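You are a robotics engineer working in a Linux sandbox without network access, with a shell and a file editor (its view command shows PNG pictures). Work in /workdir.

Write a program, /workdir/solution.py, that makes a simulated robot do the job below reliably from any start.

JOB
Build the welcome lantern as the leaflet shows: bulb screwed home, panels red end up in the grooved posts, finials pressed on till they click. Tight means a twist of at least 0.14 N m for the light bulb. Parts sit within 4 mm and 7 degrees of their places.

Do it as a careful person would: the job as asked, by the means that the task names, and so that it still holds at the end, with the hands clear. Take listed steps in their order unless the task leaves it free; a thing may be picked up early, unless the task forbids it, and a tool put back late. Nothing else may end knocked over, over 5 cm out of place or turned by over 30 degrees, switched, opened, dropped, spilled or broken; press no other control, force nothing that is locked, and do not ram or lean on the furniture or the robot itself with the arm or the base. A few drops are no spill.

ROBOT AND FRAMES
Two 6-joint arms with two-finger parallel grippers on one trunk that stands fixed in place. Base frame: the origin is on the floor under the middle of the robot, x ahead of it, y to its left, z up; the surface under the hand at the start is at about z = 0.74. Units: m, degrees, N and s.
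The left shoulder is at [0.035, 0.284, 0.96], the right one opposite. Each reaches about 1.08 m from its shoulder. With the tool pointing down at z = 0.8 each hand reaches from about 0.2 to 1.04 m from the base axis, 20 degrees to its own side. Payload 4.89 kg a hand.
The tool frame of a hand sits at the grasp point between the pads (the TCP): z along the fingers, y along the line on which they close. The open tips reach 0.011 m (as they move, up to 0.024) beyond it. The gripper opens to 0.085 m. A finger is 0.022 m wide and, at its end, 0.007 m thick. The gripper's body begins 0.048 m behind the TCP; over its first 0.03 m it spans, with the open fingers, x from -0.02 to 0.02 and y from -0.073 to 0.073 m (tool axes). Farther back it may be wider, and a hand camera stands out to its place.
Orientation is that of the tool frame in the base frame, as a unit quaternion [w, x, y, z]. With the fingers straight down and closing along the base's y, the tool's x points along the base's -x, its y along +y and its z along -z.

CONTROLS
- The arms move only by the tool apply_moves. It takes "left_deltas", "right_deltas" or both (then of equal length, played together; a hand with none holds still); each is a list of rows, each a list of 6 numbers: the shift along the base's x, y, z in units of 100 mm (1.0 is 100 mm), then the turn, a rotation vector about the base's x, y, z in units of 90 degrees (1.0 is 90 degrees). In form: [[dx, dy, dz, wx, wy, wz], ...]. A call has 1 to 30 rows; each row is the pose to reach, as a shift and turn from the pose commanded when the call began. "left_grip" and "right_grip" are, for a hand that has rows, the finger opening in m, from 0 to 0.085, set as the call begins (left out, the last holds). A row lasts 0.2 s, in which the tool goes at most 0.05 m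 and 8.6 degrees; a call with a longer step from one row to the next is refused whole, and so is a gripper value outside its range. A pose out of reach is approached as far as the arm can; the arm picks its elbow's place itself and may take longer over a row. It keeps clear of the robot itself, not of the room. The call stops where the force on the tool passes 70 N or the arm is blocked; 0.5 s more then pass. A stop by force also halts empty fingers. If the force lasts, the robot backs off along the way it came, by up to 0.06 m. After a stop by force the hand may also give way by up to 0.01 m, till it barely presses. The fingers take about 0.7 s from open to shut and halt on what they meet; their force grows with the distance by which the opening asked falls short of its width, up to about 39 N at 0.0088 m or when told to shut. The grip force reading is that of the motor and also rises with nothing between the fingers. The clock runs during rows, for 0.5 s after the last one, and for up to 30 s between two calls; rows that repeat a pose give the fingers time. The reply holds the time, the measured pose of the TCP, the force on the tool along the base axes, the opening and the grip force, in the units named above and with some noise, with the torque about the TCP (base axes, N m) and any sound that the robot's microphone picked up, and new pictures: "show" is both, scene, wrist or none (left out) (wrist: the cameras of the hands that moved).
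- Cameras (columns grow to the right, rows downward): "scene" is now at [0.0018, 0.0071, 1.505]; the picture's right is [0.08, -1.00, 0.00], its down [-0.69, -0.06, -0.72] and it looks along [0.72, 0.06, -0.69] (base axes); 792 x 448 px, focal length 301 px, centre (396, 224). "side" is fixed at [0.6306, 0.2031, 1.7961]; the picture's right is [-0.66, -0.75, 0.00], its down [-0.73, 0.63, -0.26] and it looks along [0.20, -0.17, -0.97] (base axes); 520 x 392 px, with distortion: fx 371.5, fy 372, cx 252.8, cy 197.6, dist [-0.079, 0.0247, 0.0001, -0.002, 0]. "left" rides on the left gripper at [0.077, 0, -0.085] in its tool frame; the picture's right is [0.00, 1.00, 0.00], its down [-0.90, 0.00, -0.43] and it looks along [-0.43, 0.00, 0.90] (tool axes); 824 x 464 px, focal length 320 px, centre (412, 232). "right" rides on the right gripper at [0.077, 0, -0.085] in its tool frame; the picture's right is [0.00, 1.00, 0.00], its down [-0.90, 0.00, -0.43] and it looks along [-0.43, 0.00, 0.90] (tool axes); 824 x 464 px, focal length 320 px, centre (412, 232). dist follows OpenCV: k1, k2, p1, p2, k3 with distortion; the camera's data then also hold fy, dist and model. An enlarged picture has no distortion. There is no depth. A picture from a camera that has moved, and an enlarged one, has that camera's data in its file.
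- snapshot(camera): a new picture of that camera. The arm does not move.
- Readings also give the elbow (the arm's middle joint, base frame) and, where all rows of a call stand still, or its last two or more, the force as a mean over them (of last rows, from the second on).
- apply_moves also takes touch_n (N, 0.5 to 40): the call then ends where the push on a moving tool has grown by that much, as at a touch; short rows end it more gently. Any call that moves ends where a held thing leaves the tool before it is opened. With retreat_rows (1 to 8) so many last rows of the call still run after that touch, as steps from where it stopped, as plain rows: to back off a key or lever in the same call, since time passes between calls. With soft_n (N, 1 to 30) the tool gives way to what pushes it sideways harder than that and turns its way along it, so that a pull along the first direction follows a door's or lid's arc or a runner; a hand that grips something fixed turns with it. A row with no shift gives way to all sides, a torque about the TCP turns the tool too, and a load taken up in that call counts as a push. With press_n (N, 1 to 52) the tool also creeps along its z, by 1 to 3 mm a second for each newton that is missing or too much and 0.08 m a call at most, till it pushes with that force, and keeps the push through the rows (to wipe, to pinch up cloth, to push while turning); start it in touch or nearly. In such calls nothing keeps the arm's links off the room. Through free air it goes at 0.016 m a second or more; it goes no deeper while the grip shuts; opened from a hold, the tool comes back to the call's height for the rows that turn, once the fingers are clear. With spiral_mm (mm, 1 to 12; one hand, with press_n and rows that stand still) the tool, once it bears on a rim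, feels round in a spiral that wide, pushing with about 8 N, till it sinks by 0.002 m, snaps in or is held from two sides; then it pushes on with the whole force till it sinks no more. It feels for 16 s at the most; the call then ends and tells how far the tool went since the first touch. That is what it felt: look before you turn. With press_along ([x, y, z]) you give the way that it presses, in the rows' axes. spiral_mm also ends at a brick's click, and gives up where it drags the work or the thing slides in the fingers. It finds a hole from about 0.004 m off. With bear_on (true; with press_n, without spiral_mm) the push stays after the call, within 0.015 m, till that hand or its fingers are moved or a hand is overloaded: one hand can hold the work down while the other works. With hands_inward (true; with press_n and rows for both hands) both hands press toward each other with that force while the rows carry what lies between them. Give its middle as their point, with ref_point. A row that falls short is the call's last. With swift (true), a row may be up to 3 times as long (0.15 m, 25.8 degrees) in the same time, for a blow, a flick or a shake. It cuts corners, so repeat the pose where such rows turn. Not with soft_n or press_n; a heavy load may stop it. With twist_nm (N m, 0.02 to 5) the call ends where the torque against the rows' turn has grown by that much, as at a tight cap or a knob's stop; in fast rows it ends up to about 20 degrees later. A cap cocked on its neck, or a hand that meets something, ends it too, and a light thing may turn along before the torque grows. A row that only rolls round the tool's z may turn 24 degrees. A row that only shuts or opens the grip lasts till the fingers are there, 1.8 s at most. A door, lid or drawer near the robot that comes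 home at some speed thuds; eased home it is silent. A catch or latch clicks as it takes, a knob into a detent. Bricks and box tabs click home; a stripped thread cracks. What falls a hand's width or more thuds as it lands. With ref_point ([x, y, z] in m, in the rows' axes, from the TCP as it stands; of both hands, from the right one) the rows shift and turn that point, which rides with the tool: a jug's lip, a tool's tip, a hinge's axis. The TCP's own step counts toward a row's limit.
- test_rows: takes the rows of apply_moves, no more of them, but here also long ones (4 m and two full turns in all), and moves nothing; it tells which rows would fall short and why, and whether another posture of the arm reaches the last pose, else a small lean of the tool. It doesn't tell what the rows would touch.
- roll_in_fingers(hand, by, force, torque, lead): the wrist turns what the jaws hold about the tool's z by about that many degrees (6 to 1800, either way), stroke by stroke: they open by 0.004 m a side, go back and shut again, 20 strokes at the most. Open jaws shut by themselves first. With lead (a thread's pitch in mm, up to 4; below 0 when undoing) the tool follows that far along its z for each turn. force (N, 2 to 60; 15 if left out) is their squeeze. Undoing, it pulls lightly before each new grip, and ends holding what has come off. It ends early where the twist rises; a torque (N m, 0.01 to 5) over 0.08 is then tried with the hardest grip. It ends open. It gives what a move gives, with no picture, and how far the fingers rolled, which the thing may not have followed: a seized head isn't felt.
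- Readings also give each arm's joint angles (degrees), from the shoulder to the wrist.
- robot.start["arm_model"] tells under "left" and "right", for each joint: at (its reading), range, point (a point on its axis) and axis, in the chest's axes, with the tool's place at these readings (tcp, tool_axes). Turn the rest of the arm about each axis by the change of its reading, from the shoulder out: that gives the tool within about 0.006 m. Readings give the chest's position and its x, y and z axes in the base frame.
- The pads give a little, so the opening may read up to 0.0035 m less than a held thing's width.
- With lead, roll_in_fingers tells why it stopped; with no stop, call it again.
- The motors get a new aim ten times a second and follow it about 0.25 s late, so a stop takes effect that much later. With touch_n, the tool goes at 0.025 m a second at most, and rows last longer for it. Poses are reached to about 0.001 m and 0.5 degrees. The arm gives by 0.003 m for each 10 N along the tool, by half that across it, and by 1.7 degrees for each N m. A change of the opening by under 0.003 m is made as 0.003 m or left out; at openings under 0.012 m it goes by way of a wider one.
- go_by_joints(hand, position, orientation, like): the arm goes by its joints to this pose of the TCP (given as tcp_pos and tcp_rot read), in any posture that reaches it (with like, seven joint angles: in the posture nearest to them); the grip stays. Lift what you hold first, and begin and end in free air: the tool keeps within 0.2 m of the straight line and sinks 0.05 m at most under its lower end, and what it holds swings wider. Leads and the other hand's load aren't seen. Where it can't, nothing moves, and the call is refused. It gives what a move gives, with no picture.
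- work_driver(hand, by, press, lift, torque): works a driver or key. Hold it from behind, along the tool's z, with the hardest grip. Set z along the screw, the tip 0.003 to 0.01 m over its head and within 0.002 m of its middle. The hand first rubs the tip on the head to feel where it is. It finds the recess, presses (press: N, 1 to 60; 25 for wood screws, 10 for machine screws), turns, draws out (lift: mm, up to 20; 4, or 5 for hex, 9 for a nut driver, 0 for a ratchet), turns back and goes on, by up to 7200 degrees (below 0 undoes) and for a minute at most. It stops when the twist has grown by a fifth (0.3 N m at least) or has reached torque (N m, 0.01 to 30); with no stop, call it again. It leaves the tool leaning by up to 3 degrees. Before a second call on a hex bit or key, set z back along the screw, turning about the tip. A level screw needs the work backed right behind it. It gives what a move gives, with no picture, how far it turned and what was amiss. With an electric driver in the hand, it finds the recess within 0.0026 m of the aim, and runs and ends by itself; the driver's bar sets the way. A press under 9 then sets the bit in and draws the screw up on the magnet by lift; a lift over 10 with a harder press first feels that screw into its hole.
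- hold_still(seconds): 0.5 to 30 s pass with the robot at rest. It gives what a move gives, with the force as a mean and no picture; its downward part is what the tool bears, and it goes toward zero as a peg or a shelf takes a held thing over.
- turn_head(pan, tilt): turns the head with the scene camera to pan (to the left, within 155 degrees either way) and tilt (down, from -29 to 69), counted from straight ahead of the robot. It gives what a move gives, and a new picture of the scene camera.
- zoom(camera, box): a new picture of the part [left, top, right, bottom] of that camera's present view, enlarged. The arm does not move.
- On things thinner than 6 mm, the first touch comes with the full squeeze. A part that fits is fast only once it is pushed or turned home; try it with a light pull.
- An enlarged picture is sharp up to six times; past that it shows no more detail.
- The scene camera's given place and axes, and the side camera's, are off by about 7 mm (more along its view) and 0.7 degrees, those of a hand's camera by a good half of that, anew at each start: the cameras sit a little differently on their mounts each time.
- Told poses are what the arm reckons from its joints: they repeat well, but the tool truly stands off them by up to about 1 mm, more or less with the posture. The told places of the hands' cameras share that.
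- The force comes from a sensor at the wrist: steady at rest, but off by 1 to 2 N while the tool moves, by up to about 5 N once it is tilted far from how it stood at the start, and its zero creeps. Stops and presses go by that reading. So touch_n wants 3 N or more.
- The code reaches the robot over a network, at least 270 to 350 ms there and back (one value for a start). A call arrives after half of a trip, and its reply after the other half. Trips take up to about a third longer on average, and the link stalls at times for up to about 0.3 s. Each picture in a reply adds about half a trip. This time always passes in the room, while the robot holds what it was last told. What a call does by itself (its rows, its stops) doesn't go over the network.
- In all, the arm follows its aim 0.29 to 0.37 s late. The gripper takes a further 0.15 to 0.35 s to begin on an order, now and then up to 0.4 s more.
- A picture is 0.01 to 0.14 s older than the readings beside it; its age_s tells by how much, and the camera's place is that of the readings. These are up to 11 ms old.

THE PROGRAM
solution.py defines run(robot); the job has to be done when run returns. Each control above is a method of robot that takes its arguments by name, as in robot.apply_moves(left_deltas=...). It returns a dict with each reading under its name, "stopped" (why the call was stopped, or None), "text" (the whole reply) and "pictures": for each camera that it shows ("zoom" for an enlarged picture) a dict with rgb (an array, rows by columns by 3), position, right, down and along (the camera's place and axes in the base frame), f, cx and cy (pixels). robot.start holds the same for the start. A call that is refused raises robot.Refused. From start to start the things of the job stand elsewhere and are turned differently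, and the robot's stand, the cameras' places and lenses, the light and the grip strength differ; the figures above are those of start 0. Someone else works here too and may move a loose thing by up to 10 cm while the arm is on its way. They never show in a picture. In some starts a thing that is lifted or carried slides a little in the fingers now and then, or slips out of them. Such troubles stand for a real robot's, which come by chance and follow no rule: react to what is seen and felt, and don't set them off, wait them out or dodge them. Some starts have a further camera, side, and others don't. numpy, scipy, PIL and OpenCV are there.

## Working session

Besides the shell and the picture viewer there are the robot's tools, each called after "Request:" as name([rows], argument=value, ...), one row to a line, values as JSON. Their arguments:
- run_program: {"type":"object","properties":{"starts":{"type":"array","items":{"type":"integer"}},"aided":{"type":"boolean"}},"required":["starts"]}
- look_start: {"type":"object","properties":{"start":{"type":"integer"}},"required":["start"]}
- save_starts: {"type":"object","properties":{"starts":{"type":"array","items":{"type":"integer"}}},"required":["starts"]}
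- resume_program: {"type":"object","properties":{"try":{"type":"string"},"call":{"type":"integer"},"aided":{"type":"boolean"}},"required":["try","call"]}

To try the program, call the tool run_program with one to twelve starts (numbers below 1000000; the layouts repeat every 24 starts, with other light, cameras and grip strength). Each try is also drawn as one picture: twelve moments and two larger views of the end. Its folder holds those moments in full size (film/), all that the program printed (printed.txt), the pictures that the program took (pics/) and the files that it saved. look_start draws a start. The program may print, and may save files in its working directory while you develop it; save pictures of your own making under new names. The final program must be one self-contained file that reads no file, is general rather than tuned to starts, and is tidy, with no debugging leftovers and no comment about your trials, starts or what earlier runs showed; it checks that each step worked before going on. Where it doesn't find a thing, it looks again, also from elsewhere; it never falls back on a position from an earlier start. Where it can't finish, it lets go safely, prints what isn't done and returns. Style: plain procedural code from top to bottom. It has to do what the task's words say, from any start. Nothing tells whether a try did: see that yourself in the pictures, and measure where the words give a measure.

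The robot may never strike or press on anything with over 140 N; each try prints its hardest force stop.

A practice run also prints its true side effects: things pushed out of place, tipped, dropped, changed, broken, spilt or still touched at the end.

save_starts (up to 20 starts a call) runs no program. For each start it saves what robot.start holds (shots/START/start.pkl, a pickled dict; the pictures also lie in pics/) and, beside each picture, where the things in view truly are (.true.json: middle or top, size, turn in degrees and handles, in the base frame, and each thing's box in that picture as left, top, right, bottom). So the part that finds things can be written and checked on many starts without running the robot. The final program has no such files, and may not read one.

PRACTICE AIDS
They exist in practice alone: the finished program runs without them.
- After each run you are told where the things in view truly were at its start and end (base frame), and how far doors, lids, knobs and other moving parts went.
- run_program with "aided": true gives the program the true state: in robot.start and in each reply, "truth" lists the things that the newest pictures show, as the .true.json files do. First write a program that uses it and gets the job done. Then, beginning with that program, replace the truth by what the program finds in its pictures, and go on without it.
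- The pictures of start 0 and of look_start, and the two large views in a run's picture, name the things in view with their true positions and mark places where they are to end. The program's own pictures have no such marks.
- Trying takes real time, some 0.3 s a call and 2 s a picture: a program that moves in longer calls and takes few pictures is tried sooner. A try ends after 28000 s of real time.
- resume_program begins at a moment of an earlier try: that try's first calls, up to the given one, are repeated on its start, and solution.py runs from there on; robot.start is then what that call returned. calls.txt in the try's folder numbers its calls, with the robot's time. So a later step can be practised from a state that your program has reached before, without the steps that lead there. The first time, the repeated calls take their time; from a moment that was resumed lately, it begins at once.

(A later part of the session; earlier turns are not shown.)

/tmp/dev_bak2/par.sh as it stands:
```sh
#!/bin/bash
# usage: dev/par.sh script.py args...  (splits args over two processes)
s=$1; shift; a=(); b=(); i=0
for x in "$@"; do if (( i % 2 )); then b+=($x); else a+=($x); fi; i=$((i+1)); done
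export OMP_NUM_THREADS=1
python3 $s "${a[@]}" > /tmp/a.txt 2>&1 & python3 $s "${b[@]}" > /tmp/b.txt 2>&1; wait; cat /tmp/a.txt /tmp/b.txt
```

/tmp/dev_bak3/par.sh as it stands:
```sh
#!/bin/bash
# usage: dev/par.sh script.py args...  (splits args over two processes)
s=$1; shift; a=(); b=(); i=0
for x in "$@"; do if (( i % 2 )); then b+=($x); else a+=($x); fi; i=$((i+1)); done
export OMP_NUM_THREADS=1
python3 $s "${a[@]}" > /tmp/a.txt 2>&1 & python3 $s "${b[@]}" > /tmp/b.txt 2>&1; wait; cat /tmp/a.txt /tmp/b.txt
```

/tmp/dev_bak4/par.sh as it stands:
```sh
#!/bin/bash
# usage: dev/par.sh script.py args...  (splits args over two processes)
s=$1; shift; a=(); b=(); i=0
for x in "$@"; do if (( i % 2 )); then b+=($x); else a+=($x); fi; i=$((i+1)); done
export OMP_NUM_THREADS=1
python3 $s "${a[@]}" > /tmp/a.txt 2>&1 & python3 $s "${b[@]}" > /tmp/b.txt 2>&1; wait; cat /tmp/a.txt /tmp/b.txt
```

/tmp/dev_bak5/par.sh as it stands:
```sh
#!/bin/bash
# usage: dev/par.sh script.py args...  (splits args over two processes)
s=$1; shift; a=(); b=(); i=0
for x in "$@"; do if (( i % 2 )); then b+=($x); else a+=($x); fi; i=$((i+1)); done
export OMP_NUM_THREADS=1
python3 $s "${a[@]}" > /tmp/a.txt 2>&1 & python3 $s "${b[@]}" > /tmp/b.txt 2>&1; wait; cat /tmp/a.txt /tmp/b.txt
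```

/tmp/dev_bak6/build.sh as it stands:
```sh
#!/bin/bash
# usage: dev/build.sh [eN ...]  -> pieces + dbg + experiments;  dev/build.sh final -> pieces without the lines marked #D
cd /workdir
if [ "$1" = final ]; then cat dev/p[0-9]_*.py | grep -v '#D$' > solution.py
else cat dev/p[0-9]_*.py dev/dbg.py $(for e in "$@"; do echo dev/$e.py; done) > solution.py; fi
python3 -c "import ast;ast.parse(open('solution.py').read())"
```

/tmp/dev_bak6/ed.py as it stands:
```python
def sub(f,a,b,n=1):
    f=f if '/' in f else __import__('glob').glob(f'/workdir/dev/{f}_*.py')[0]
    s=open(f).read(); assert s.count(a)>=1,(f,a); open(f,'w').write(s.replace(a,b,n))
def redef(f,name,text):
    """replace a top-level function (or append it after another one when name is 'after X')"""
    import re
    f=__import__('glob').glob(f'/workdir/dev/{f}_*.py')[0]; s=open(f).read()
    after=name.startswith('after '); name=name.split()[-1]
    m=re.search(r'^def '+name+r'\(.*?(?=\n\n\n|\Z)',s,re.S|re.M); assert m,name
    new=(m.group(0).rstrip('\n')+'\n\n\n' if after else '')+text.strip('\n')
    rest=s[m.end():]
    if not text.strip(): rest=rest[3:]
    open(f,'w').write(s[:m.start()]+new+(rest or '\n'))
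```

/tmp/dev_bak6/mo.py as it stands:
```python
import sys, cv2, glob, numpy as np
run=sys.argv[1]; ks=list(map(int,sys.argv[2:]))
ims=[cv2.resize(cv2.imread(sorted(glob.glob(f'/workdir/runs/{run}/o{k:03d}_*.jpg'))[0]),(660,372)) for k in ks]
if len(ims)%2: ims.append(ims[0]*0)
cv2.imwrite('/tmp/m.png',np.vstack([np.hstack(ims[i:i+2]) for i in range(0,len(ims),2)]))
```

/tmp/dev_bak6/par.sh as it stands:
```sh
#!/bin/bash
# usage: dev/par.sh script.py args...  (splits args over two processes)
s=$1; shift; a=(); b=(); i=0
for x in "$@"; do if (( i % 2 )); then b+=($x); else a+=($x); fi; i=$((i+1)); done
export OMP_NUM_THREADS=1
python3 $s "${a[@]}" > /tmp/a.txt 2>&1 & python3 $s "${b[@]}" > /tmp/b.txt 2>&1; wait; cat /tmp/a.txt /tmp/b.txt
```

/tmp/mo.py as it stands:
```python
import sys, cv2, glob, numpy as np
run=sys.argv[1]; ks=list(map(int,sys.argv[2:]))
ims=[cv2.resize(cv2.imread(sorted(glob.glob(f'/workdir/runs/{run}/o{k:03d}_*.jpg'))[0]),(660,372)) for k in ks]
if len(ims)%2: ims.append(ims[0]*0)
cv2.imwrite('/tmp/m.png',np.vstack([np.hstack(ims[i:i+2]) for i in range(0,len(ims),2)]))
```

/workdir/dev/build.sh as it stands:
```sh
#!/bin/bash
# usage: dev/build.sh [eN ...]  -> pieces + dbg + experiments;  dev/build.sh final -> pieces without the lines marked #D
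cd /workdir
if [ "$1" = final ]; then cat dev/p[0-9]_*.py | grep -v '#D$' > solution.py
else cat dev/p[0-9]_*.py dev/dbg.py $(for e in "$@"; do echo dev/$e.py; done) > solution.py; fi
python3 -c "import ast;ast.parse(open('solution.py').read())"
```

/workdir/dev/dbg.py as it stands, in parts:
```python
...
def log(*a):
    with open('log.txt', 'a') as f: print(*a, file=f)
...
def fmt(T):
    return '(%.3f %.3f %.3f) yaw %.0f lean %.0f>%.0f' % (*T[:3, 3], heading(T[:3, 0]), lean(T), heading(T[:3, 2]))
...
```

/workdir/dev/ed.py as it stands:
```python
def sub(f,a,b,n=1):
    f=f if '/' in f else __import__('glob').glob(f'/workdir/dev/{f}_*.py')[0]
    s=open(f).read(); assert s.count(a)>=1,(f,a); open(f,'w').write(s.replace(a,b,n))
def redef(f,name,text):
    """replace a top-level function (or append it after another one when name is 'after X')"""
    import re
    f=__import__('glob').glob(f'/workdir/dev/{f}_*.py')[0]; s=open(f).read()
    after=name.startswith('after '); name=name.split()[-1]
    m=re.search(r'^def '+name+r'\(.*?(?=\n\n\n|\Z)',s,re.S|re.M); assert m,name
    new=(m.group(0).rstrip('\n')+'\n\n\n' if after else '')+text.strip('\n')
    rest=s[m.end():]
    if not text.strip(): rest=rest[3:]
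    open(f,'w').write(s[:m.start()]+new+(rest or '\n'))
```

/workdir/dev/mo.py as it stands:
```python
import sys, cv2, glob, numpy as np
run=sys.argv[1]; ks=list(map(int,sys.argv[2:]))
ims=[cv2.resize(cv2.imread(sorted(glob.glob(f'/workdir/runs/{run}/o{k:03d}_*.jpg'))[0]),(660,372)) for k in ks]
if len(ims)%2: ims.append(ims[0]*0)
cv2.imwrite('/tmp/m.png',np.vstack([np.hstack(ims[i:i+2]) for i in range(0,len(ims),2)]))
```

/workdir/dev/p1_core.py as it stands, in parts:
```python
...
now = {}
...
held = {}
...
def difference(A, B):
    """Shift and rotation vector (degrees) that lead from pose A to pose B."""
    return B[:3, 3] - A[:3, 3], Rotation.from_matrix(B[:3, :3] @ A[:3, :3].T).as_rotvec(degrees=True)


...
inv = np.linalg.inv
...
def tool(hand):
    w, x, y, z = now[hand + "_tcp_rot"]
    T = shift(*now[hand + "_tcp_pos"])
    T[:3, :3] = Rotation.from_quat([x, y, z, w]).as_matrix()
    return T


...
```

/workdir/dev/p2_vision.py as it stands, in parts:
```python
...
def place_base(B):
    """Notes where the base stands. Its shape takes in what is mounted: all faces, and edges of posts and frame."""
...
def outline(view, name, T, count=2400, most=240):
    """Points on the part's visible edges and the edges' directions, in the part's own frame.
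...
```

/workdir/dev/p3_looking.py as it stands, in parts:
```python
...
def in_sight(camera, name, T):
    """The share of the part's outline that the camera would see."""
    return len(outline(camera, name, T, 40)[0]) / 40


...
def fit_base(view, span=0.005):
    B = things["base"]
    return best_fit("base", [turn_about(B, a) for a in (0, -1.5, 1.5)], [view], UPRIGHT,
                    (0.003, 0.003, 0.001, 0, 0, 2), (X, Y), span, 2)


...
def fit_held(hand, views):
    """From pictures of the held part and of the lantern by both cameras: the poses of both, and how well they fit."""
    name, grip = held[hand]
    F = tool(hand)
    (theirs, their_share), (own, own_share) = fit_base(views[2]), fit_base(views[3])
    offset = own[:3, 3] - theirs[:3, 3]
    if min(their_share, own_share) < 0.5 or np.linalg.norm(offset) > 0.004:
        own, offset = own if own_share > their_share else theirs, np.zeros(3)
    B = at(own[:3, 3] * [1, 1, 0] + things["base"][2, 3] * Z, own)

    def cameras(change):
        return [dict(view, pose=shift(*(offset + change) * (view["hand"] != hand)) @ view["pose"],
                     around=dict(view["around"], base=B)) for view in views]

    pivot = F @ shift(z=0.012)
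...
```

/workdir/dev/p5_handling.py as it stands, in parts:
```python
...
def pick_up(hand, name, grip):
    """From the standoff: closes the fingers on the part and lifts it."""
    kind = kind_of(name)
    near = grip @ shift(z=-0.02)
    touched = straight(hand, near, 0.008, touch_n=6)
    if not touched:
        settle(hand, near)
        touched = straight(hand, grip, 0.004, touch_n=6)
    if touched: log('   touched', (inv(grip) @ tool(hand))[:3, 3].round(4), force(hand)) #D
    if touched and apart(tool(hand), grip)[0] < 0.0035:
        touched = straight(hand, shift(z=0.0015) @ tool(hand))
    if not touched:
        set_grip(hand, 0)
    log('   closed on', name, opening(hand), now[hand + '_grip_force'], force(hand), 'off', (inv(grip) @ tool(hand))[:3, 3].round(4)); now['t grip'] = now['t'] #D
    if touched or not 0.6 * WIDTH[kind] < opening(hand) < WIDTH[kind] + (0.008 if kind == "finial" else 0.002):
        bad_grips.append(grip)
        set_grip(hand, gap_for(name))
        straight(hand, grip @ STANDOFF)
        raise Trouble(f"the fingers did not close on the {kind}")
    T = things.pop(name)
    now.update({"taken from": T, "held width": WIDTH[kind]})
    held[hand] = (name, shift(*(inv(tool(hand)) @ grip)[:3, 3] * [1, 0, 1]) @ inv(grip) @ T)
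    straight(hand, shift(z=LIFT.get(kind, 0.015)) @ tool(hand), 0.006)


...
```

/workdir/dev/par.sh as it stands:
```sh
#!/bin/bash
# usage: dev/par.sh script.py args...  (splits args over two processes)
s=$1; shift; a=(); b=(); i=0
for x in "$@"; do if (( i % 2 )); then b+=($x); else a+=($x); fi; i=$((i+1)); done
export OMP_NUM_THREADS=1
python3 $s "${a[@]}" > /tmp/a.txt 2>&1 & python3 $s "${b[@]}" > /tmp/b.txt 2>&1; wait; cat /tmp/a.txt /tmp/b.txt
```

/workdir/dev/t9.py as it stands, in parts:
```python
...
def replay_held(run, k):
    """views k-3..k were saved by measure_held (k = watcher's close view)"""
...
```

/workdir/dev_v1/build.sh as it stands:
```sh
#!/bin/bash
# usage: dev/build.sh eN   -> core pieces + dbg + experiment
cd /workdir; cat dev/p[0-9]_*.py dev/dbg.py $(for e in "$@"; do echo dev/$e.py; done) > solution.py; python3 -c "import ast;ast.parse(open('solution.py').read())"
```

```bash
cd /workdir && python3 dev/mo.py 038_start65 116 117 118 119; cat dev/t9.py; cat dev/t24.py | head -30
```

```text
exec(open('/workdir/dev/off.py').read())
import re
def replay_held(run, k):
    """views k-3..k were saved by measure_held (k = watcher's close view)"""
    vs=[loadview(glob.glob(f'runs/{run}/v{j:03d}_*.pkl')[0]) for j in (k,k-3,k-2,k-1)]
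    hand,(name,grip)=list(vs[0]['held'].items())[0]
    held.clear(); held[hand]=(name,grip); settool(hand,vs[1]['tool'],WIDTH[kind_of(name)]); settool(OTHER[hand],vs[0]['tool'])
    B=vs[0]['around']['base']; mounted.clear(); things.clear()
    kind=kind_of(name)
    for kk in ORDER[:ORDER.index(kind)]:
        for slot,poses in enumerate(PLACES[kk]): mounted[kk+(' %d'%(slot+5) if len(PLACES[kk])>1 else '')]=(slot,poses[0])
    place_base(B)
    return hand,name,vs
if __name__=='__main__':
  ims=[]
  for run,k in [a.split(':') for a in sys.argv[1:]]:
    hand,name,vs=replay_held(run,int(k))
    for v in vs:
        v['pose']=v['pose'].copy()
    poses,shares=fit_held(hand,vs)
    now['truth']=vs[0]['truth']
    print(run,k,name,fmt(poses[name]),{a:round(b,2) for a,b in shares.items()},nearest_truth(name,poses[name]),np.round(now['fit'][1],1),np.round(now['fit'][2:],2))
    for c in now['fit'][0][:2]:
        items=[(name,poses[name])]+([('pin',now['pin'])] if 'finial' in name else [])
        ims.append(overlay(dict(c,around={name:poses[name],**({'frame':poses['base']@mounted['frame'][1]} if 'finial' in name else {})}),items))
  montage(ims,'pics/m.png',4,0.55)
# replay all held fits of round parts in runs: tilt error against the truth
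__name__='x'; exec(open('/workdir/dev/t9.py').read())
import time
def log(*a): pass
KIND=os.environ.get('K','bulb|finial')
for run in sys.argv[1:]:
    out=[]; t0=time.time()
    for l in open(f'runs/{run}/log.txt'):
        m=re.match(r' *(\d+) t *\d+ held (%s)'%KIND,l)
        if not m: continue
        k=int(m.group(1)); hand,name,vs=replay_held(run,k)
        for v in vs: v['pose']=v['pose'].copy()
        poses,shares=fit_held(hand,vs); now['truth']=vs[0]['truth']; e=nearest_truth(name,poses[name])
        if not e: continue
        tt=float(e.split('tilt')[1]); err=np.linalg.norm(list(map(int,re.search(r'\[(.*?)\]',e).group(1).split())))
        d=lean(poses[name])-tt
        out.append('%s%d:%.2f/%+.0f%s'%(name[0],k,shares[name],d,'!'*int(abs(d)>3.5 or err>1.8)))
    print(run,' '.join(out),'%.1fs each'%((time.time()-t0)/max(len(out),1)),flush=True)
```

View /tmp/m.png

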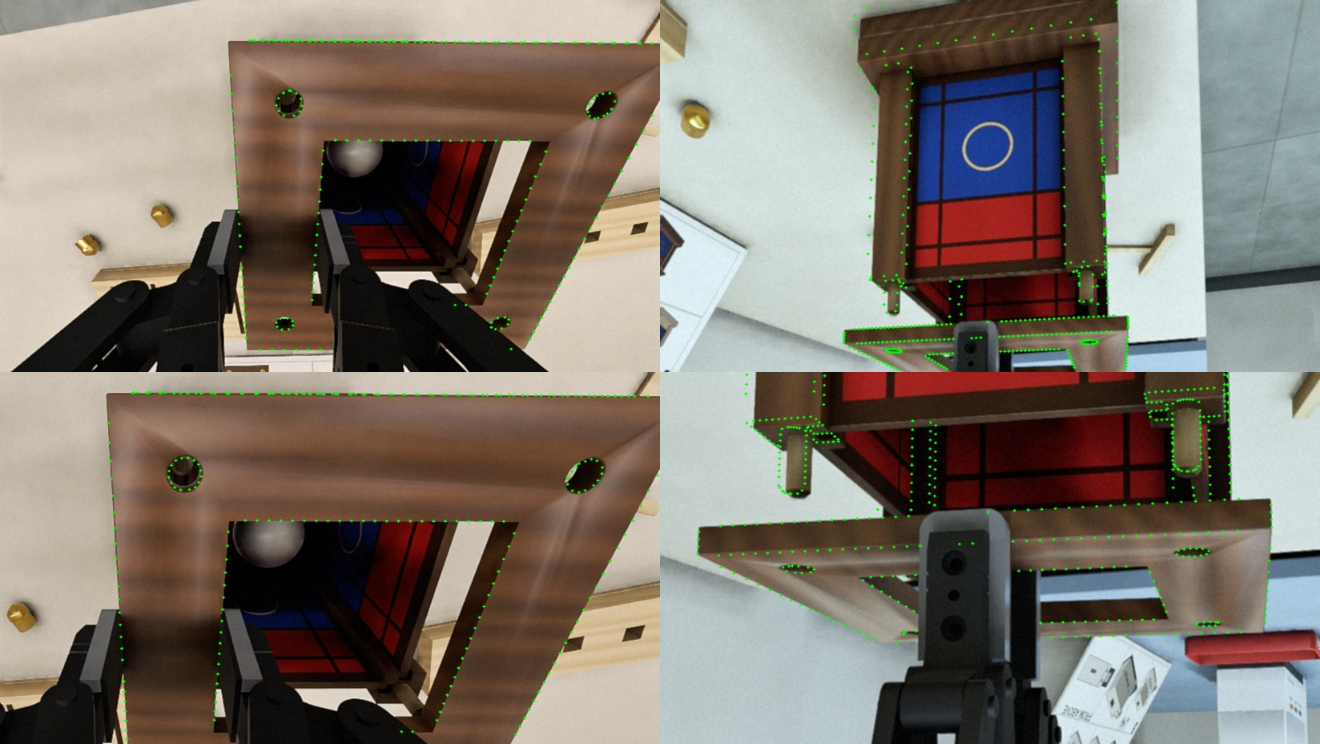

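```bash
cd /workdir && sed -n '1,110p;150,335p' dev/p2_vision.py
```

```text
# ---------------------------------------------------------------- the parts' shapes

def circle(radius, z, x=0.0, y=0.0, n=24):
    angles = np.arange(n) * 2 * np.pi / n
    return np.c_[x + radius * np.cos(angles), y + radius * np.sin(angles), np.full(n, z)]


def oblong(a, b, z, x=0.0, y=0.0):
    return np.array([(x + a, y + b, z), (x - a, y + b, z), (x - a, y - b, z), (x + a, y - b, z)])


def grooved(z):
    corners = [(-10, -10), (10, -10), (10, -3), (5, -3), (5, 3), (10, 3),
               (10, 10), (3, 10), (3, 5), (-3, 5), (-3, 10), (-10, 10)]
    return np.array([(x, y, z) for x, y in corners])


def lathe(profile):
    return [circle(radius, z) for z, radius in profile]


def shape(solids, rims=()):
    """Faces and edges of solids (stacks of outlines, bottom first) and of flat rims, all given in mm.

    An edge is its two ends and the normals of the two faces that meet in it.
    """
    faces, normals, edges = [], [], []
    for outlines in solids:
        V = np.array([outlines[0] * Z] + list(outlines) + [outlines[-1] * Z]) / 1000
        W = np.roll(V, -1, 1)
        N = unit(np.cross(W[1:] - V[:-1], V[1:] - W[:-1]))
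        N[0], N[-1] = -Z, Z
        faces.append(np.stack([V[:-1], W[:-1], W[1:], V[1:]], 2).reshape(-1, 4, 3))
        normals.append(N.reshape(-1, 3))
        edges.append(np.stack([V[1:-1], W[1:-1], N[:-1], N[1:]], 2).reshape(-1, 4, 3))
        edges.append(np.stack([V[1:-2], V[2:-1], np.roll(N, 1, 1)[1:-1], N[1:-1]], 2).reshape(-1, 4, 3))
    for outline, normal in rims:
        n = np.tile(normal, (len(outline), 1))
        edges.append(np.stack([outline / 1000, np.roll(outline, -1, 0) / 1000, n, 0 * n], 1))
    return {"faces": np.vstack(faces), "normals": np.vstack(normals), "edges": np.vstack(edges)}


CORNERS = [(55, 55), (-55, 55), (-55, -55), (55, -55)]
GLOBE = [(20.5 * np.sin(a), 20.5 * np.cos(a)) for a in np.radians(np.arange(-30, 90, 14))]
SHAPES = {
    "base": shape([[oblong(75, 75, -30), oblong(75, 75, 0)], lathe([(0, 14.5), (26, 14.5)])],
                  [(oblong(7.25, 7.25, 0, x, y), Z) for x, y in CORNERS]),
    "ring": shape([lathe([(0, 26), (14, 26)])], [(circle(15.5, 14), Z)]),
    "bulb": shape([lathe([(-49.5, 4), (-47, 6.7), (-33.5, 6.9)]),
                   lathe([(-33.5, 10.3), (-25.5, 11.7), (-11.2, 18)] + GLOBE)]),
    "post": shape([[oblong(7, 7, -144), oblong(7, 7, -130)], [grooved(-130), grooved(0)],
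                   lathe([(0, 3.6), (16, 3.6), (17.5, 2.4)])]),
    "panel": shape([[oblong(49, 2, -128), oblong(49, 2, 0)]],
                   [(oblong(41.7, half, 2 * side, 0, z)[:, [0, 2, 1]], side * Y)
                    for z, half in ((-26.1, 18.8), (-84.2, 36.8)) for side in (-1, 1)]),
    "pin": shape([lathe([(-8, 3.6), (8, 3.6), (9.5, 2.4)])]),
    "frame": shape([[oblong(75, 75, -8), oblong(75, 75, 0)]],
                   [(oblong(42, 42, 0), Z)] + [(circle(4.7, 0, x, y, 8), Z) for x, y in CORNERS]),
    "finial": shape([lathe([(0, 8.4), (11, 8.4), (14.2, 9.35), (20, 8.45), (25.1, 1.9)])]),
    "post rack": shape([[oblong(35, 125, 0), oblong(35, 125, 22)]]),
    "panel rack": shape([[oblong(60, 100, 0), oblong(60, 100, 24)]]),
    "spacer": shape([[oblong(a, b, 0, x), oblong(a, b, z, x)] for a, b, z, x in ((53, 6, 5, 0), (5, 60, 14, -58), (5, 60, 14, 58))]),
    "leaflet": shape([[oblong(0.5, 210, 2), oblong(0.5, 210, 302)]]),
}
BARE_BASE = SHAPES["base"]


def place_base(B):
    """Notes where the base stands. Its shape takes in what is mounted: all faces, and edges of posts and frame."""
    things["base"] = now["base was"] = B
    things.update({name: B @ T for name, (_, T) in mounted.items()})
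    parts = [(kind_of(name), SHAPES[kind_of(name)], T) for name, (_, T) in mounted.items()]
    edges = [np.concatenate([apply(T, part["edges"][:, :2]), part["edges"][:, 2:] @ T[:3, :3].T], 1)
             for kind, part, T in parts if kind in ("post", "frame")]
    SHAPES["base"] = {"faces": np.vstack([BARE_BASE["faces"]] + [apply(T, part["faces"]) for _, part, T in parts]),
                      "normals": np.vstack([BARE_BASE["normals"]] + [part["normals"] @ T[:3, :3].T for _, part, T in parts]),
                      "edges": np.vstack([BARE_BASE["edges"]] + edges)}


# ---------------------------------------------------------------- pictures

HAND_CAMERA = at((0.077, 0, -0.085), turn(Y, -25.47) @ turn(Z, 90))
mount_error = {hand: np.eye(4) for hand in SIDE}


def scenery():
    """The things that may hide others. Mounted parts count as one with the base."""
    loose = {name: T for name, T in things.items() if name not in mounted}
    return dict(loose, **{name: tool(hand) @ grip for hand, (name, grip) in held.items()})


def camera_at(hand, T, width=0.085):
    """The hand's camera with the tool at T, and all that may get in its way."""
    own = gripper_balls(width)[:-7]
    other = arm_balls(OTHER[hand], tool(OTHER[hand]), opening(OTHER[hand]))
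    return {"hand": hand, "tool": T, "told": T @ HAND_CAMERA, "pose": T @ HAND_CAMERA @ mount_error[hand],
            "f": 320.4, "centre": np.array([412.0, 232.0]), "size": np.array([824, 464]),
            "robot": np.vstack([np.c_[apply(T, own[:, :3]), own[:, 3]], other]), "around": scenery()}


def view_of(hand, picture):
    told = shift(*picture["position"])
    told[:3, :3] = Rotation.from_matrix(np.array([picture["right"], picture["down"], picture["along"]]).T).as_matrix()
    rgb = np.asarray(picture["rgb"], np.float32)
    return dict(camera_at(hand, tool(hand), opening(hand)), told=told, pose=told @ mount_error[hand], f=picture["f"],
                centre=np.array([picture["cx"], picture["cy"]], float), size=np.array(rgb.shape[1::-1]),
                rgb=rgb, tone=np.sqrt(cv2.GaussianBlur(rgb, (0, 0), 0.8)))



def behind_part(view, points, name, T):
    model = SHAPES[kind_of(name)]
    faces, normals = apply(T, model["faces"]), model["normals"] @ T[:3, :3].T
    front = ((view["pose"][:3, 3] - faces[:, 0]) * normals).sum(1) > 0
    faces, normals = faces[front], normals[front]
    corners = project(view, faces)
    sides = np.roll(corners, -1, 1) - corners
    offsets = project(view, points)[:, None, None] - corners
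    inside = (sides[..., 0] * offsets[..., 1] - sides[..., 1] * offsets[..., 0] <= 0).all(2)
    return (inside & (points @ normals.T - (faces[:, 0] * normals).sum(1) < -0.0008)).any(1)


def hidden(view, points, name=None, T=None):
    """Which points lie behind the table top, the gripper, the known things, or the named part at T."""
    behind = behind_robot(view, points) | (points[:, 2] < TABLE - 0.004)
    eye = view["pose"][:3, 3]
    rays = unit(points - eye)
    for other, U in dict(view["around"], **({name: T} if name else {})).items():
        if kind_of(other) in SHAPES:
            vertices = SHAPES[kind_of(other)]["edges"][:, 0]
            centre = (vertices.max(0) + vertices.min(0)) / 2
            near = np.linalg.norm(np.cross(apply(U, centre) - eye, rays), axis=1)
            near = ~behind & (near < np.linalg.norm(vertices - centre, axis=1).max())
            if near.any():
                behind[near] = behind_part(view, points[near], other, U)
    return behind


def outline(view, name, T, count=2400, most=240):
    """Points on the part's visible edges and the edges' directions, in the part's own frame.

    So many points are spread over all of the outline; of those in the picture, no more than most are looked at.
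    """
    a, b, n1, n2 = SHAPES[kind_of(name)]["edges"].transpose(1, 0, 2)
    eye = apply(inv(T), view["pose"][:3, 3]) - (a + b) / 2
    front1, front2 = (eye * n1).sum(1) > 0, (eye * n2).sum(1) > 0
    crease = ((n1 * n2).sum(1) < 0.3) & (kind_of(name) not in ("finial", "bulb"))
    shown = (front1 != front2) | (crease & front1)
    a, b = a[shown], b[shown]
    ends = np.cumsum(np.linalg.norm(project(view, apply(T, a)) - project(view, apply(T, b)), axis=1) ** 0.8 + 1e-6)
    marks = (np.arange(count) + 0.5) / count * ends[-1]
    k = np.searchsorted(ends, marks)
    part = (ends[k] - marks) / np.diff(ends, prepend=0)[k]
    points = a[k] + (b - a)[k] * (0.04 + 0.92 * part[:, None])
    pixels = project(view, apply(T, points))
    seen = np.flatnonzero(((pixels > 3) & (pixels < view["size"] - 3)).all(1))
    seen = seen[::len(seen) // (most * (3 if name == "base" and mounted else 1) + 1) + 1]
    seen = seen[~hidden(view, apply(T, points[seen]), name, T)]
    return points[seen], unit(b - a)[k[seen]]


def across(view, T, points, directions):
    """Pixels of outline points and the picture's directions across the outline there."""
    pixels = project(view, apply(T, points))
    along = unit(project(view, apply(T, points + 1e-4 * directions)) - pixels)
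    return pixels, along[:, ::-1] * [-1, 1]


# ---------------------------------------------------------------- fitting shapes to pictures

def contrast_gain(name):
    """The factor that makes a clear edge of this part rise by about 1 a pixel."""
    return {"bulb": 8, "finial": 4}.get(kind_of(name), 3)


def nearest_edges(image, pixels, normals, radius):
    """The strongest edge across the outline near each pixel, and its strength."""
    steps = np.arange(-radius - 1, radius + 2)
    line = pixels[:, None] + normals[:, None] * steps[:, None]
    along = (normals[:, ::-1] * [-1, 1])[:, None]
    profile = sum(sample(image, line + along * k) for k in (-3, -1.5, 0, 1.5, 3)) / 5
    slope = np.linalg.norm(np.gradient(profile, axis=1), axis=2)
    peaks = (slope[:, 1:-1] >= slope[:, :-2]) & (slope[:, 1:-1] >= slope[:, 2:])
    k = np.argmax(peaks * (np.sqrt(slope) * np.exp(-0.5 * (steps / radius) ** 2))[:, 1:-1], 1) + 1
    rows = np.arange(len(k))
    before, peak, after = slope[rows, k - 1], slope[rows, k], slope[rows, k + 1]
    offset = steps[k] + np.clip(0.5 * (before - after) / np.minimum(before - 2 * peak + after, -1e-6), -1, 1)
    return pixels + normals * offset[:, None], peak * peaks.any(1)


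def nudge(values):
    return at(values[:3], turn(values[3:6]))


def adjust(names, views, posed, spread, radii):
    """Finds the values that lay the outlines of the named parts on the edges in the pictures.

    posed(values) gives poses by name, and the views, for these values; spread tells how far each may stray.
    Returns the values and, for each part, the share of its outline that lies on an edge.
    """
    spread = np.array(spread, float)
    free = np.diag(spread)[spread > 0]
    x, shares = np.zeros(len(free)), dict.fromkeys(names, 0.0)
    for radius in radii:
        poses, cameras = posed(x @ free)
        found = []
        for (k, camera), name in itertools.product(enumerate(cameras), names):
            points, directions = outline(dict(camera, around=dict(camera["around"], **poses)), name, poses[name])
            if len(points) > 10:
                pixels, normals = across(camera, poses[name], points, directions)
                edges, strength = nearest_edges(views[k]["tone"], pixels, normals, radius)
                found.append((k, name, points, normals, edges, strength * contrast_gain(name)))
        if not found:
            return x @ free, dict.fromkeys(names, 0.0)
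        clear = np.clip(np.concatenate([f[5] for f in found]) * 2.5 - 0.5, 0, 1)

        def misses(x):
            poses, cameras = posed(x @ free)
            return np.concatenate([((project(cameras[k], apply(poses[name], points)) - edges) * normals).sum(1)
                                   for k, name, points, normals, edges, _ in found])

        for _ in range(3):
            e = misses(x)
            J = np.stack([(misses(x + d) - e) / 1e-4 for d in 1e-4 * np.eye(len(x))], 1)
            weights = clear / (1 + (e / max(0.6, radius / 4)) ** 2) ** 1.5
            x = x - np.linalg.solve(J.T @ (J * weights[:, None]) + 4 * np.eye(len(x)), J.T @ (weights * e) + 4 * x)
        on_edge, owners = clear * np.exp(-0.5 * (misses(x) / 1.3) ** 2), np.concatenate([[f[1]] * len(f[2]) for f in found])
        shares = {name: on_edge[owners == name].sum() / ((owners == name).sum() + 5) for name in names}
    return x @ free, shares


def refine(name, T, views, axes, spread, radii=(7, 4, 3, 3)):
    """Fits a part's pose, which may shift along and turn about the given axes by about spread.

    The arm stands a little off in each posture, so all views but the last may shift too.
    """
    F = at(T[:3, 3], axes)
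    rest = inv(F) @ T

    def posed(values):
        offsets = np.r_[values[6:], 0, 0, 0].reshape(-1, 3)
        return {name: F @ nudge(values) @ rest}, [dict(view, pose=shift(*d) @ view["pose"]) for view, d in zip(views, offsets)]

    values, shares = adjust([name], views, posed, list(spread) + [0.0004] * 3 * (len(views) - 1), radii)
    return posed(values)[0][name], shares[name]


def edge_maps(view, name):
    """For eight directions, at a third of the picture's size, how clearly an edge runs across them."""
    key = ("edge maps", contrast_gain(name))
    if key not in view:
        image = cv2.GaussianBlur(view["tone"] * contrast_gain(name), (0, 0), 1.0)
        gy, gx = np.gradient(image, axis=(0, 1))
        xx, xy, yy = [cv2.GaussianBlur(p.sum(2), (0, 0), 1.8)[1::3, 1::3] for p in (gx * gx, gx * gy, gy * gy)]
        angles = 2 * np.pi * np.arange(8)[:, None, None] / 8
        aligned = ((xx - yy) * np.cos(angles) + 2 * xy * np.sin(angles)) / (xx + yy + 0.03)
        view[key] = (np.maximum(aligned, 0) ** 2 * np.tanh(2.5 * np.sqrt(xx + yy))).astype(np.float32)
    return view[key]


def slide_to_match(name, T, views, plane, span):
    """Slides the part's outline over the pictures, by up to span along two directions; returns the best pose."""
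    sights = []
    for view in views:
        points, directions = outline(view, name, T, most=130)
        if len(points) > 12:
            pixels, normals = across(view, T, points, directions)
            motion = np.stack([(project(view, apply(T, points) + 1e-3 * d) - pixels) * 1e3 for d in plane], 2)
            sights.append((edge_maps(view, name), pixels, normals, motion))
    if not sights:
        return T, 0.0
    speeds = np.max([np.linalg.norm(sight[3], axis=1).mean(0) for sight in sights], 0)
    counts = np.clip(span * speeds / 3, 1, 22).astype(int)
    shifts = np.stack(np.meshgrid(*[np.linspace(-span, span, 2 * n + 1) for n in counts])).reshape(2, -1)
    scores = []
    for maps, pixels, normals, motion in sights:
        u, v = ((pixels[..., None] + motion @ shifts) / 3).astype(int).transpose(1, 0, 2)
        inside = (u >= 0) & (u < maps.shape[2]) & (v >= 0) & (v < maps.shape[1])
        bins = np.round(np.arctan2(normals[:, 1], normals[:, 0]) / np.pi * 8).astype(int) % 8
        scores.append(maps[bins[:, None], v * inside, u * inside] * inside)
    scores = np.vstack(scores).mean(0)
    return shift(*(shifts[:, scores.argmax()] @ plane)) @ T, scores.max()


def likely_poses(name, guesses, views, plane, span, count):
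    """The first of the guessed poses as it is, and those that match the pictures best when slid."""
    matches = sorted((slide_to_match(name, T, views, np.array(plane), span) for T in guesses), key=lambda m: -m[1])
    return [guesses[0]] + [T for T, _ in matches[:count]]


def best_fit(name, guesses, views, axes, spread, plane, span, count=3):
    """Of several guessed poses, the one that fits the pictures best, refined; and how well it fits."""
    starts = likely_poses(name, guesses, views, plane, span, count)
    return max((refine(name, T, views, axes, spread) for T in starts), key=lambda fit: fit[1])
```

```bash
cd /workdir && cat > /tmp/j.py <<'E'
import re,glob,numpy as np,collections
st=collections.defaultdict(list); miss=collections.defaultdict(list)
for f in sorted(glob.glob('/workdir/runs/03[3678]*/log.txt')):
    L=open(f).read().split('\n'); run=f.split('/')[-2]
    for i,l in enumerate(L):
        m=re.match(r'\s*in-hand .* base \[(.*?)\] cam \[(.*?)\] share (.*)',l)
        if m:
            h=re.match(r' *(\d+) t *\d+ held (\w+)',L[i-1]); d=np.linalg.norm(np.array(m[1].split(),float))
            st[h[2]].append((d,float(m[3])))
            if d>3.3: print(run,h[1],h[2],'%.1f'%d,m[3],end=' | ')
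        m=re.match(r'\s*lowered (\w+).* left ([-\d.]+)',l)
        if m: miss[m[1]].append((float(m[2])>(.006 if m[1]=='finial' else .003),run))
print()
for k,v in st.items():
    v=np.array(v); print(k,len(v),'jump',np.percentile(v[:,0],[50,90,99]).round(1),'share',np.percentile(v[:,1],[1,10,50]).round(2),'missed',sum(a for a,_ in miss[k]),'of',len(miss[k]),dict(collections.Counter(r[9:] for a,r in miss[k] if a)))
E
python3 /tmp/j.py; cat > /tmp/t.py <<'E'
__name__='x'; exec(open('/workdir/dev/t9.py').read())
hand,name,vs=replay_held('038_start65',119)
B=pickle.load(open(glob.glob('runs/038_start65/v115*')[0],'rb'))['around']['base']; place_base(B)
for v in vs: v['pose']=v['pose'].copy(); v['around']['base']=B
for v in vs[2:]:
    T,s=fit_base(v); print(v['hand'],fmt(T),s,len(outline(v,'base',T)[0]), in_sight(v,'base',B))
E
python3 /tmp/t.py
```

```text
036_start20 146 frame 4.9 0.51 | 036_start20 162 frame 7.2 0.81 | 037_start41 186 finial 3.5 0.76 | 037_start43 156 frame 4.9 0.57 | 037_start43 160 frame 3.6 0.82 | 038_start65 119 frame 5.2 0.62 | 038_start65 127 frame 4.1 0.57 | 038_start70 143 frame 4.0 0.59 | 
ring 50 jump [0.4 0.8 1.8] share [0.34 0.73 0.8 ] missed 0 of 47 {}
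bulb 53 jump [0.6 1.5 2.2] share [0.77 0.83 0.88] missed 1 of 47 {'45': 1}
post 196 jump [0.7 1.3 2.2] share [0.72 0.76 0.82] missed 6 of 193 {'148': 1, '12': 1, '16': 1, '23': 1, '40': 1, '43': 1}
panel 203 jump [0.4 1.1 1.7] share [0.73 0.77 0.81] missed 14 of 197 {'152': 1, '153': 1, '154': 3, '155': 1, '15': 1, '22': 2, '36': 1, '43': 1, '44': 1, '65': 1, '68': 1}
frame 61 jump [0.9 3.6 6. ] share [0.5  0.59 0.78] missed 12 of 57 {'20': 3, '44': 1, '65': 7, '70': 1}
finial 213 jump [0.8 1.7 2.5] share [0.66 0.7  0.77] missed 4 of 180 {'144': 1, '147': 1, '155': 1, '47': 1}
right (0.706 -0.006 0.770) yaw -9 lean 0>0 0.7734213353907184 178 0.325
left (0.706 -0.005 0.770) yaw -9 lean 0>0 0.8326422248893961 26 0.05
```

```bash
cd /workdir && cat > dev/t30.py <<'E'
# replay first held fits of a kind with the prior base pose: how far the base jumps
__name__='x'; exec(open('/workdir/dev/t9.py').read())
def log(*a): pass
KIND=os.environ.get('K','frame')
for run in sys.argv[1:]:
    L=open(f'runs/{run}/log.txt').read().split('\n'); out=[]
    for i,l in enumerate(L):
        m=re.match(r' *(\d+) t *\d+ held (%s)'%KIND,l)
        if not m or 'closed on' not in L[i-1]+L[i-2]: continue
        k=int(m.group(1)); hand,name,vs=replay_held(run,k)
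        B=pickle.load(open(glob.glob(f'runs/{run}/v{k-4:03d}*')[0],'rb'))['around']['base']; place_base(B)
        for v in vs:
            w=[pickle.load(open(f,'rb')) for f in sorted(glob.glob(f'runs/{run}/v*seated*'))[:2]]
            w=[u for u in w if u['hand']==v['hand']]
            v['pose']=v['told']@inv(w[0]['told'])@w[0]['pose'] if w else v['pose'].copy(); v['around']['base']=B; v['around'][name]=tool(hand)@held[hand][1]
        poses,shares=fit_held(hand,vs)
        out.append('%d: sight %.2f %.2f shares %.2f %.2f jump %s -> %.2f'%(k,in_sight(vs[2],'base',B),in_sight(vs[3],'base',B),now['fit'][3],now['fit'][2],(difference(B,poses['base'])[0][:2]*1000).round(1),shares['base']))
    print(run[9:],' | '.join(out),flush=True)
E
dev/par.sh dev/t30.py 036_start20 037_start43 037_start44 $(ls runs | grep ^038)
```

```text
20 146: sight 0.38 0.05 shares 0.81 0.82 jump [0.7 5. ] -> 0.51
44 246: sight 0.28 0.15 shares 0.78 0.81 jump [-0.6 -0.5] -> 0.79
61 117: sight 0.25 0.05 shares 0.84 0.80 jump [0.5 0.4] -> 0.83
63 132: sight 0.28 0.05 shares 0.87 0.83 jump [-0.1  1.2] -> 0.89
65 119: sight 0.33 0.05 shares 0.77 0.85 jump [-0.6 -5.2] -> 0.62 | 160: sight 0.28 0.00 shares 0.78 0.00 jump [-0.2 -0.2] -> 0.79
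67 123: sight 0.38 0.05 shares 0.77 0.79 jump [0.7 0.8] -> 0.75
69 157: sight 0.38 0.05 shares 0.78 0.74 jump [ 0.  -0.1] -> 0.79
71 114: sight 0.25 0.00 shares 0.87 0.00 jump [1.1 1. ] -> 0.78
43 156: sight 0.38 0.05 shares 0.82 0.83 jump [ 0.9 -4.8] -> 0.56
60 112: sight 0.28 0.00 shares 0.84 0.00 jump [ 1.  -0.3] -> 0.82
62 121: sight 0.40 0.05 shares 0.85 0.75 jump [ 0.6 -0.4] -> 0.83
64 128: sight 0.30 0.00 shares 0.79 0.00 jump [0.7 1. ] -> 0.73
66 120: sight 0.25 0.00 shares 0.86 0.00 jump [ 0.7 -0.2] -> 0.87
68 123: sight 0.30 0.00 shares 0.77 0.00 jump [-0.8  0.9] -> 0.75
70 143: sight 0.40 0.05 shares 0.84 0.85 jump [-0.9 -4.1] -> 0.58
```

```bash
cd /workdir && K='panel|finial|post' dev/par.sh dev/t30.py 033_start154 036_start22 038_start68 033_start147 | tr '|' '\n' | cut -c1-90; grep -B3 "lowered panel.* left 0\.[01][1-9]\|lowered panel.* left 0\.1" runs/033_start154/log.txt runs/036_start22/log.txt runs/038_start6[58]/log.txt -h | cut -c1-130
```

```text
154 49: sight 0.85 0.62 shares 0.77 0.85 jump [0.2 0.8] -> 0.81 
 58: sight 0.75 0.57 shares 0.77 0.89 jump [ 0.1 -0.7] -> 0.82 
 67: sight 0.80 0.40 shares 0.72 0.90 jump [-0.6  0.3] -> 0.79 
 76: sight 0.72 0.62 shares 0.68 0.75 jump [ 0.3 -0.8] -> 0.71 
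 85: sight 0.45 0.55 shares 0.81 0.84 jump [-0.2  0.6] -> 0.84 
 94: sight 0.57 0.53 shares 0.83 0.81 jump [0.2 0.1] -> 0.80 
 111: sight 0.50 0.50 shares 0.76 0.80 jump [0.3 0.1] -> 0.78 
 120: sight 0.57 0.68 shares 0.68 0.72 jump [-0.4 -0. ] -> 0.71 
 142: sight 0.45 0.30 shares 0.83 0.63 jump [-1.6 -1. ] -> 0.70 
 151: sight 0.33 0.10 shares 0.73 0.87 jump [ 0.3 -0.2] -> 0.72 
 160: sight 0.35 0.33 shares 0.74 0.76 jump [-0.   0.2] -> 0.68 
 169: sight 0.38 0.10 shares 0.75 0.85 jump [-0.2 -0.4] -> 0.73
68 47: sight 0.78 0.53 shares 0.85 0.88 jump [0.6 0.3] -> 0.87 
 56: sight 0.85 0.57 shares 0.78 0.78 jump [-0.6 -0.1] -> 0.77 
 65: sight 0.82 0.65 shares 0.61 0.77 jump [ 0.4 -0.5] -> 0.72 
 74: sight 0.75 0.68 shares 0.72 0.78 jump [-0.2  0.3] -> 0.75 
 83: sight 0.57 0.62 shares 0.78 0.80 jump [ 2.4 -0.4] -> 0.79 
 92: sight 0.53 0.57 shares 0.76 0.71 jump [-0.8 -0. ] -> 0.75 
 101: sight 0.53 0.57 shares 0.72 0.73 jump [ 0.9 -0.3] -> 0.73 
 110: sight 0.62 0.57 shares 0.68 0.62 jump [-0.3  0.4] -> 0.67 
 132: sight 0.35 0.12 shares 0.73 0.81 jump [ 1.8 -0.8] -> 0.72 
 141: sight 0.33 0.17 shares 0.76 0.86 jump [-0.5 -0.5] -> 0.76 
 150: sight 0.40 0.17 shares 0.78 0.79 jump [-1.3  0.5] -> 0.75 
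 159: sight 0.25 0.15 shares 0.78 0.80 jump [ 2.1 -0.3] -> 0.72
22 43: sight 0.80 0.60 shares 0.77 0.85 jump [-0.5  0.4] -> 0.84 
 52: sight 0.80 0.70 shares 0.75 0.83 jump [-0.4 -0.4] -> 0.79 
 61: sight 0.82 0.57 shares 0.68 0.85 jump [0.7 0.2] -> 0.76 
 70: sight 0.72 0.42 shares 0.69 0.73 jump [-0.5 -0.4] -> 0.73 
 79: sight 0.68 0.57 shares 0.84 0.84 jump [ 0.6 -0.2] -> 0.80 
 92: sight 0.55 0.53 shares 0.78 0.77 jump [-0.3 -0.2] -> 0.78 
 101: sight 0.45 0.57 shares 0.73 0.79 jump [0.4 0.3] -> 0.75 
 114: sight 0.60 0.60 shares 0.73 0.70 jump [-0.1  0. ] -> 0.73 
 136: sight 0.38 0.30 shares 0.86 0.83 jump [-0.6  0.5] -> 0.84 
 145: sight 0.35 0.40 shares 0.81 0.81 jump [ 0.5 -0. ] -> 0.79 
 154: sight 0.30 0.28 shares 0.79 0.78 jump [-0.7 -0.7] -> 0.75 
 163: sight 0.38 0.07 shares 0.76 0.81 jump [0.4 0.5] -> 0.75
147 45: sight 0.80 0.55 shares 0.78 0.88 jump [0.5 0.3] -> 0.84 
 54: sight 0.82 0.62 shares 0.70 0.79 jump [-0.5 -0.2] -> 0.79 
 63: sight 0.80 0.65 shares 0.68 0.73 jump [0.7 0.4] -> 0.77 
 72: sight 0.78 0.62 shares 0.69 0.74 jump [-1.3 -0.9] -> 0.73 
 81: sight 0.55 0.62 shares 0.81 0.76 jump [ 0.9 -0.1] -> 0.79 
 90: sight 0.55 0.60 shares 0.82 0.73 jump [ 1.2 -0.5] -> 0.77 
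 99: sight 0.53 0.57 shares 0.76 0.70 jump [0.1 0.3] -> 0.73 
 108: sight 0.68 0.55 shares 0.69 0.61 jump [-0.6 -0.7] -> 0.66 
 126: sight 0.30 0.38 shares 0.79 0.75 jump [-0.1  0.1] -> 0.71 
 139: sight 0.33 0.00 shares 0.76 0.51 jump [-0.5 -1.7] -> 0.61 
 152: sight 0.25 0.25 shares 0.66 0.75 jump [-0.1  0.9] -> 0.65 
 161: sight 0.28 0.15 shares 0.74 0.77 jump [ 0.8 -0.3] -> 0.69
   closed on panel 2 0.0044 31.0 [-0.2  0.2 -0.2] off [ 0.0003 -0.0002  0.0002]
 94 t 949 held panel 2 left (0.734 -0.078 1.054) yaw 25 lean 1>14 share 0.85 
    in-hand [-0.2  0.1 -0.6] [0.1 0.  0.1] base [0.2 0.2] cam [ 0.3 -0.3  0.9] share 0.85
   lowered panel 2 left 0.1305 [-0.5  0.6  0.2] side [  0.    0.3 130.5]
 98 t 964 held panel 2 left (0.733 -0.079 1.054) yaw 26 lean 0>91 share 0.84 
    in-hand [-0.2 -0.   0. ] [-0.1 -0.   0.1] base [0.1 0.1] cam [ 0.4 -0.3  1. ] share 0.84
   lowered panel 2 left 0.1305 [0.3 0.3 0.2] side [ -0.5   0.4 130.5]
--
   closed on panel 4 0.0044 30.9 [-0.1  0.3 -0.1] off [0.     0.0003 0.0003]
120 t1121 held panel 4 left (0.759 -0.005 1.054) yaw -64 lean 1>-51 share 0.86 
    in-hand [ 0.1  0.2 -0.5] [-0.1  0.5 -0.1] base [-0.3 -0. ] cam [0.4 0.  1.1] share 0.82
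   lowered panel 4 left 0.1298 [-0.2  0.  -0.7] side [ -0.4  -0.5 129.8]
--
   closed on panel 3 0.0043 35.7 [-0.1  0.4  0.7] off [-0.0004  0.001  -0.0001]
101 t1005 held panel 3 left (0.655 -0.006 1.052) yaw 95 lean 0>38 share 0.81 
    in-hand [ 0.2 -0.   2. ] [-0.2  0.1  0.1] base [0.4 0.3] cam [ 0.6 -0.   1.2] share 0.79
   lowered panel 3 left 0.131 [0.2 0.7 1.2] side [ 1.00e-01 -1.00e-01  1.31e+02]
--
   closed on panel 4 0.0043 35.6 [0.3 0.  0.3] off [ 0.0003 -0.     -0.0001]
114 t1086 held panel 4 left (0.765 0.006 1.054) yaw 96 lean 0>-60 share 0.81 
    in-hand [-0.3 -0.2 -0.6] [-0.1 -0.   0. ] base [-0.  0.] cam [-0.   0.1  1.3] share 0.80
   lowered panel 4 left 0.1303 [0.1 0.1 0.2] side [  0.2  -0.3 130.3]
--
   closed on panel 2 0.0044 33.3 [ 0.2 -1.1  0.7] off [-0.0003  0.0005 -0.0004]
 88 t 910 held panel 2 left (0.714 0.047 1.054) yaw 171 lean 0>-46 share 0.84 
    in-hand [ 0.3  0.2 -0.3] [-0.1  0.2  0.1] base [-0.9 -0.3] cam [-0.8  0.3  0.6] share 0.80
   lowered panel 2 left 0.1298 [-0.3 -0.6  1.3] side [  0.5  -0.2 129.8]
--
   closed on panel 4 0.0044 28.4 [0.6 0.8 0.9] off [ 0.      0.0004 -0.0001]
110 t1075 held panel 4 left (0.767 -0.008 1.055) yaw 82 lean 0>125 share 0.71 
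    in-hand [-0.3 -0.1 -0.3] [0.3 0.4 0.3] base [-0.3  0.4] cam [ 1.6 -0.   1.3] share 0.77
   lowered panel 4 left 0.1301 [0.4 1.2 1.5] side [ -0.    0.2 130.1]
```

```bash
cd /workdir && python3 - <<'E'
exec(open('dev/ed.py').read())
sub('p3','''    offset = own[:3, 3] - theirs[:3, 3]
''','''    # The held part may hide so much of the lantern from its own hand's camera that this fit tells nothing.
    own_share *= in_sight(views[3], "base", own) > 0.11
    offset = own[:3, 3] - theirs[:3, 3]
''')
E
dev/par.sh dev/t30.py 036_start20 037_start43 038_start65 038_start70 038_start63 038_start67; dev/build.sh
```

```text
20 146: sight 0.38 0.05 shares 0.81 0.00 jump [ 0.3 -0.5] -> 0.80
65 119: sight 0.33 0.05 shares 0.77 0.00 jump [0.5 0.7] -> 0.76 | 160: sight 0.28 0.00 shares 0.78 0.00 jump [-0.2 -0.2] -> 0.79
63 132: sight 0.28 0.05 shares 0.87 0.00 jump [-0.1  1.4] -> 0.89
43 156: sight 0.38 0.05 shares 0.82 0.00 jump [ 0.4 -0.2] -> 0.84
70 143: sight 0.40 0.05 shares 0.84 0.00 jump [-0.6  0. ] -> 0.86
67 123: sight 0.38 0.05 shares 0.77 0.00 jump [1. 1.] -> 0.74
```

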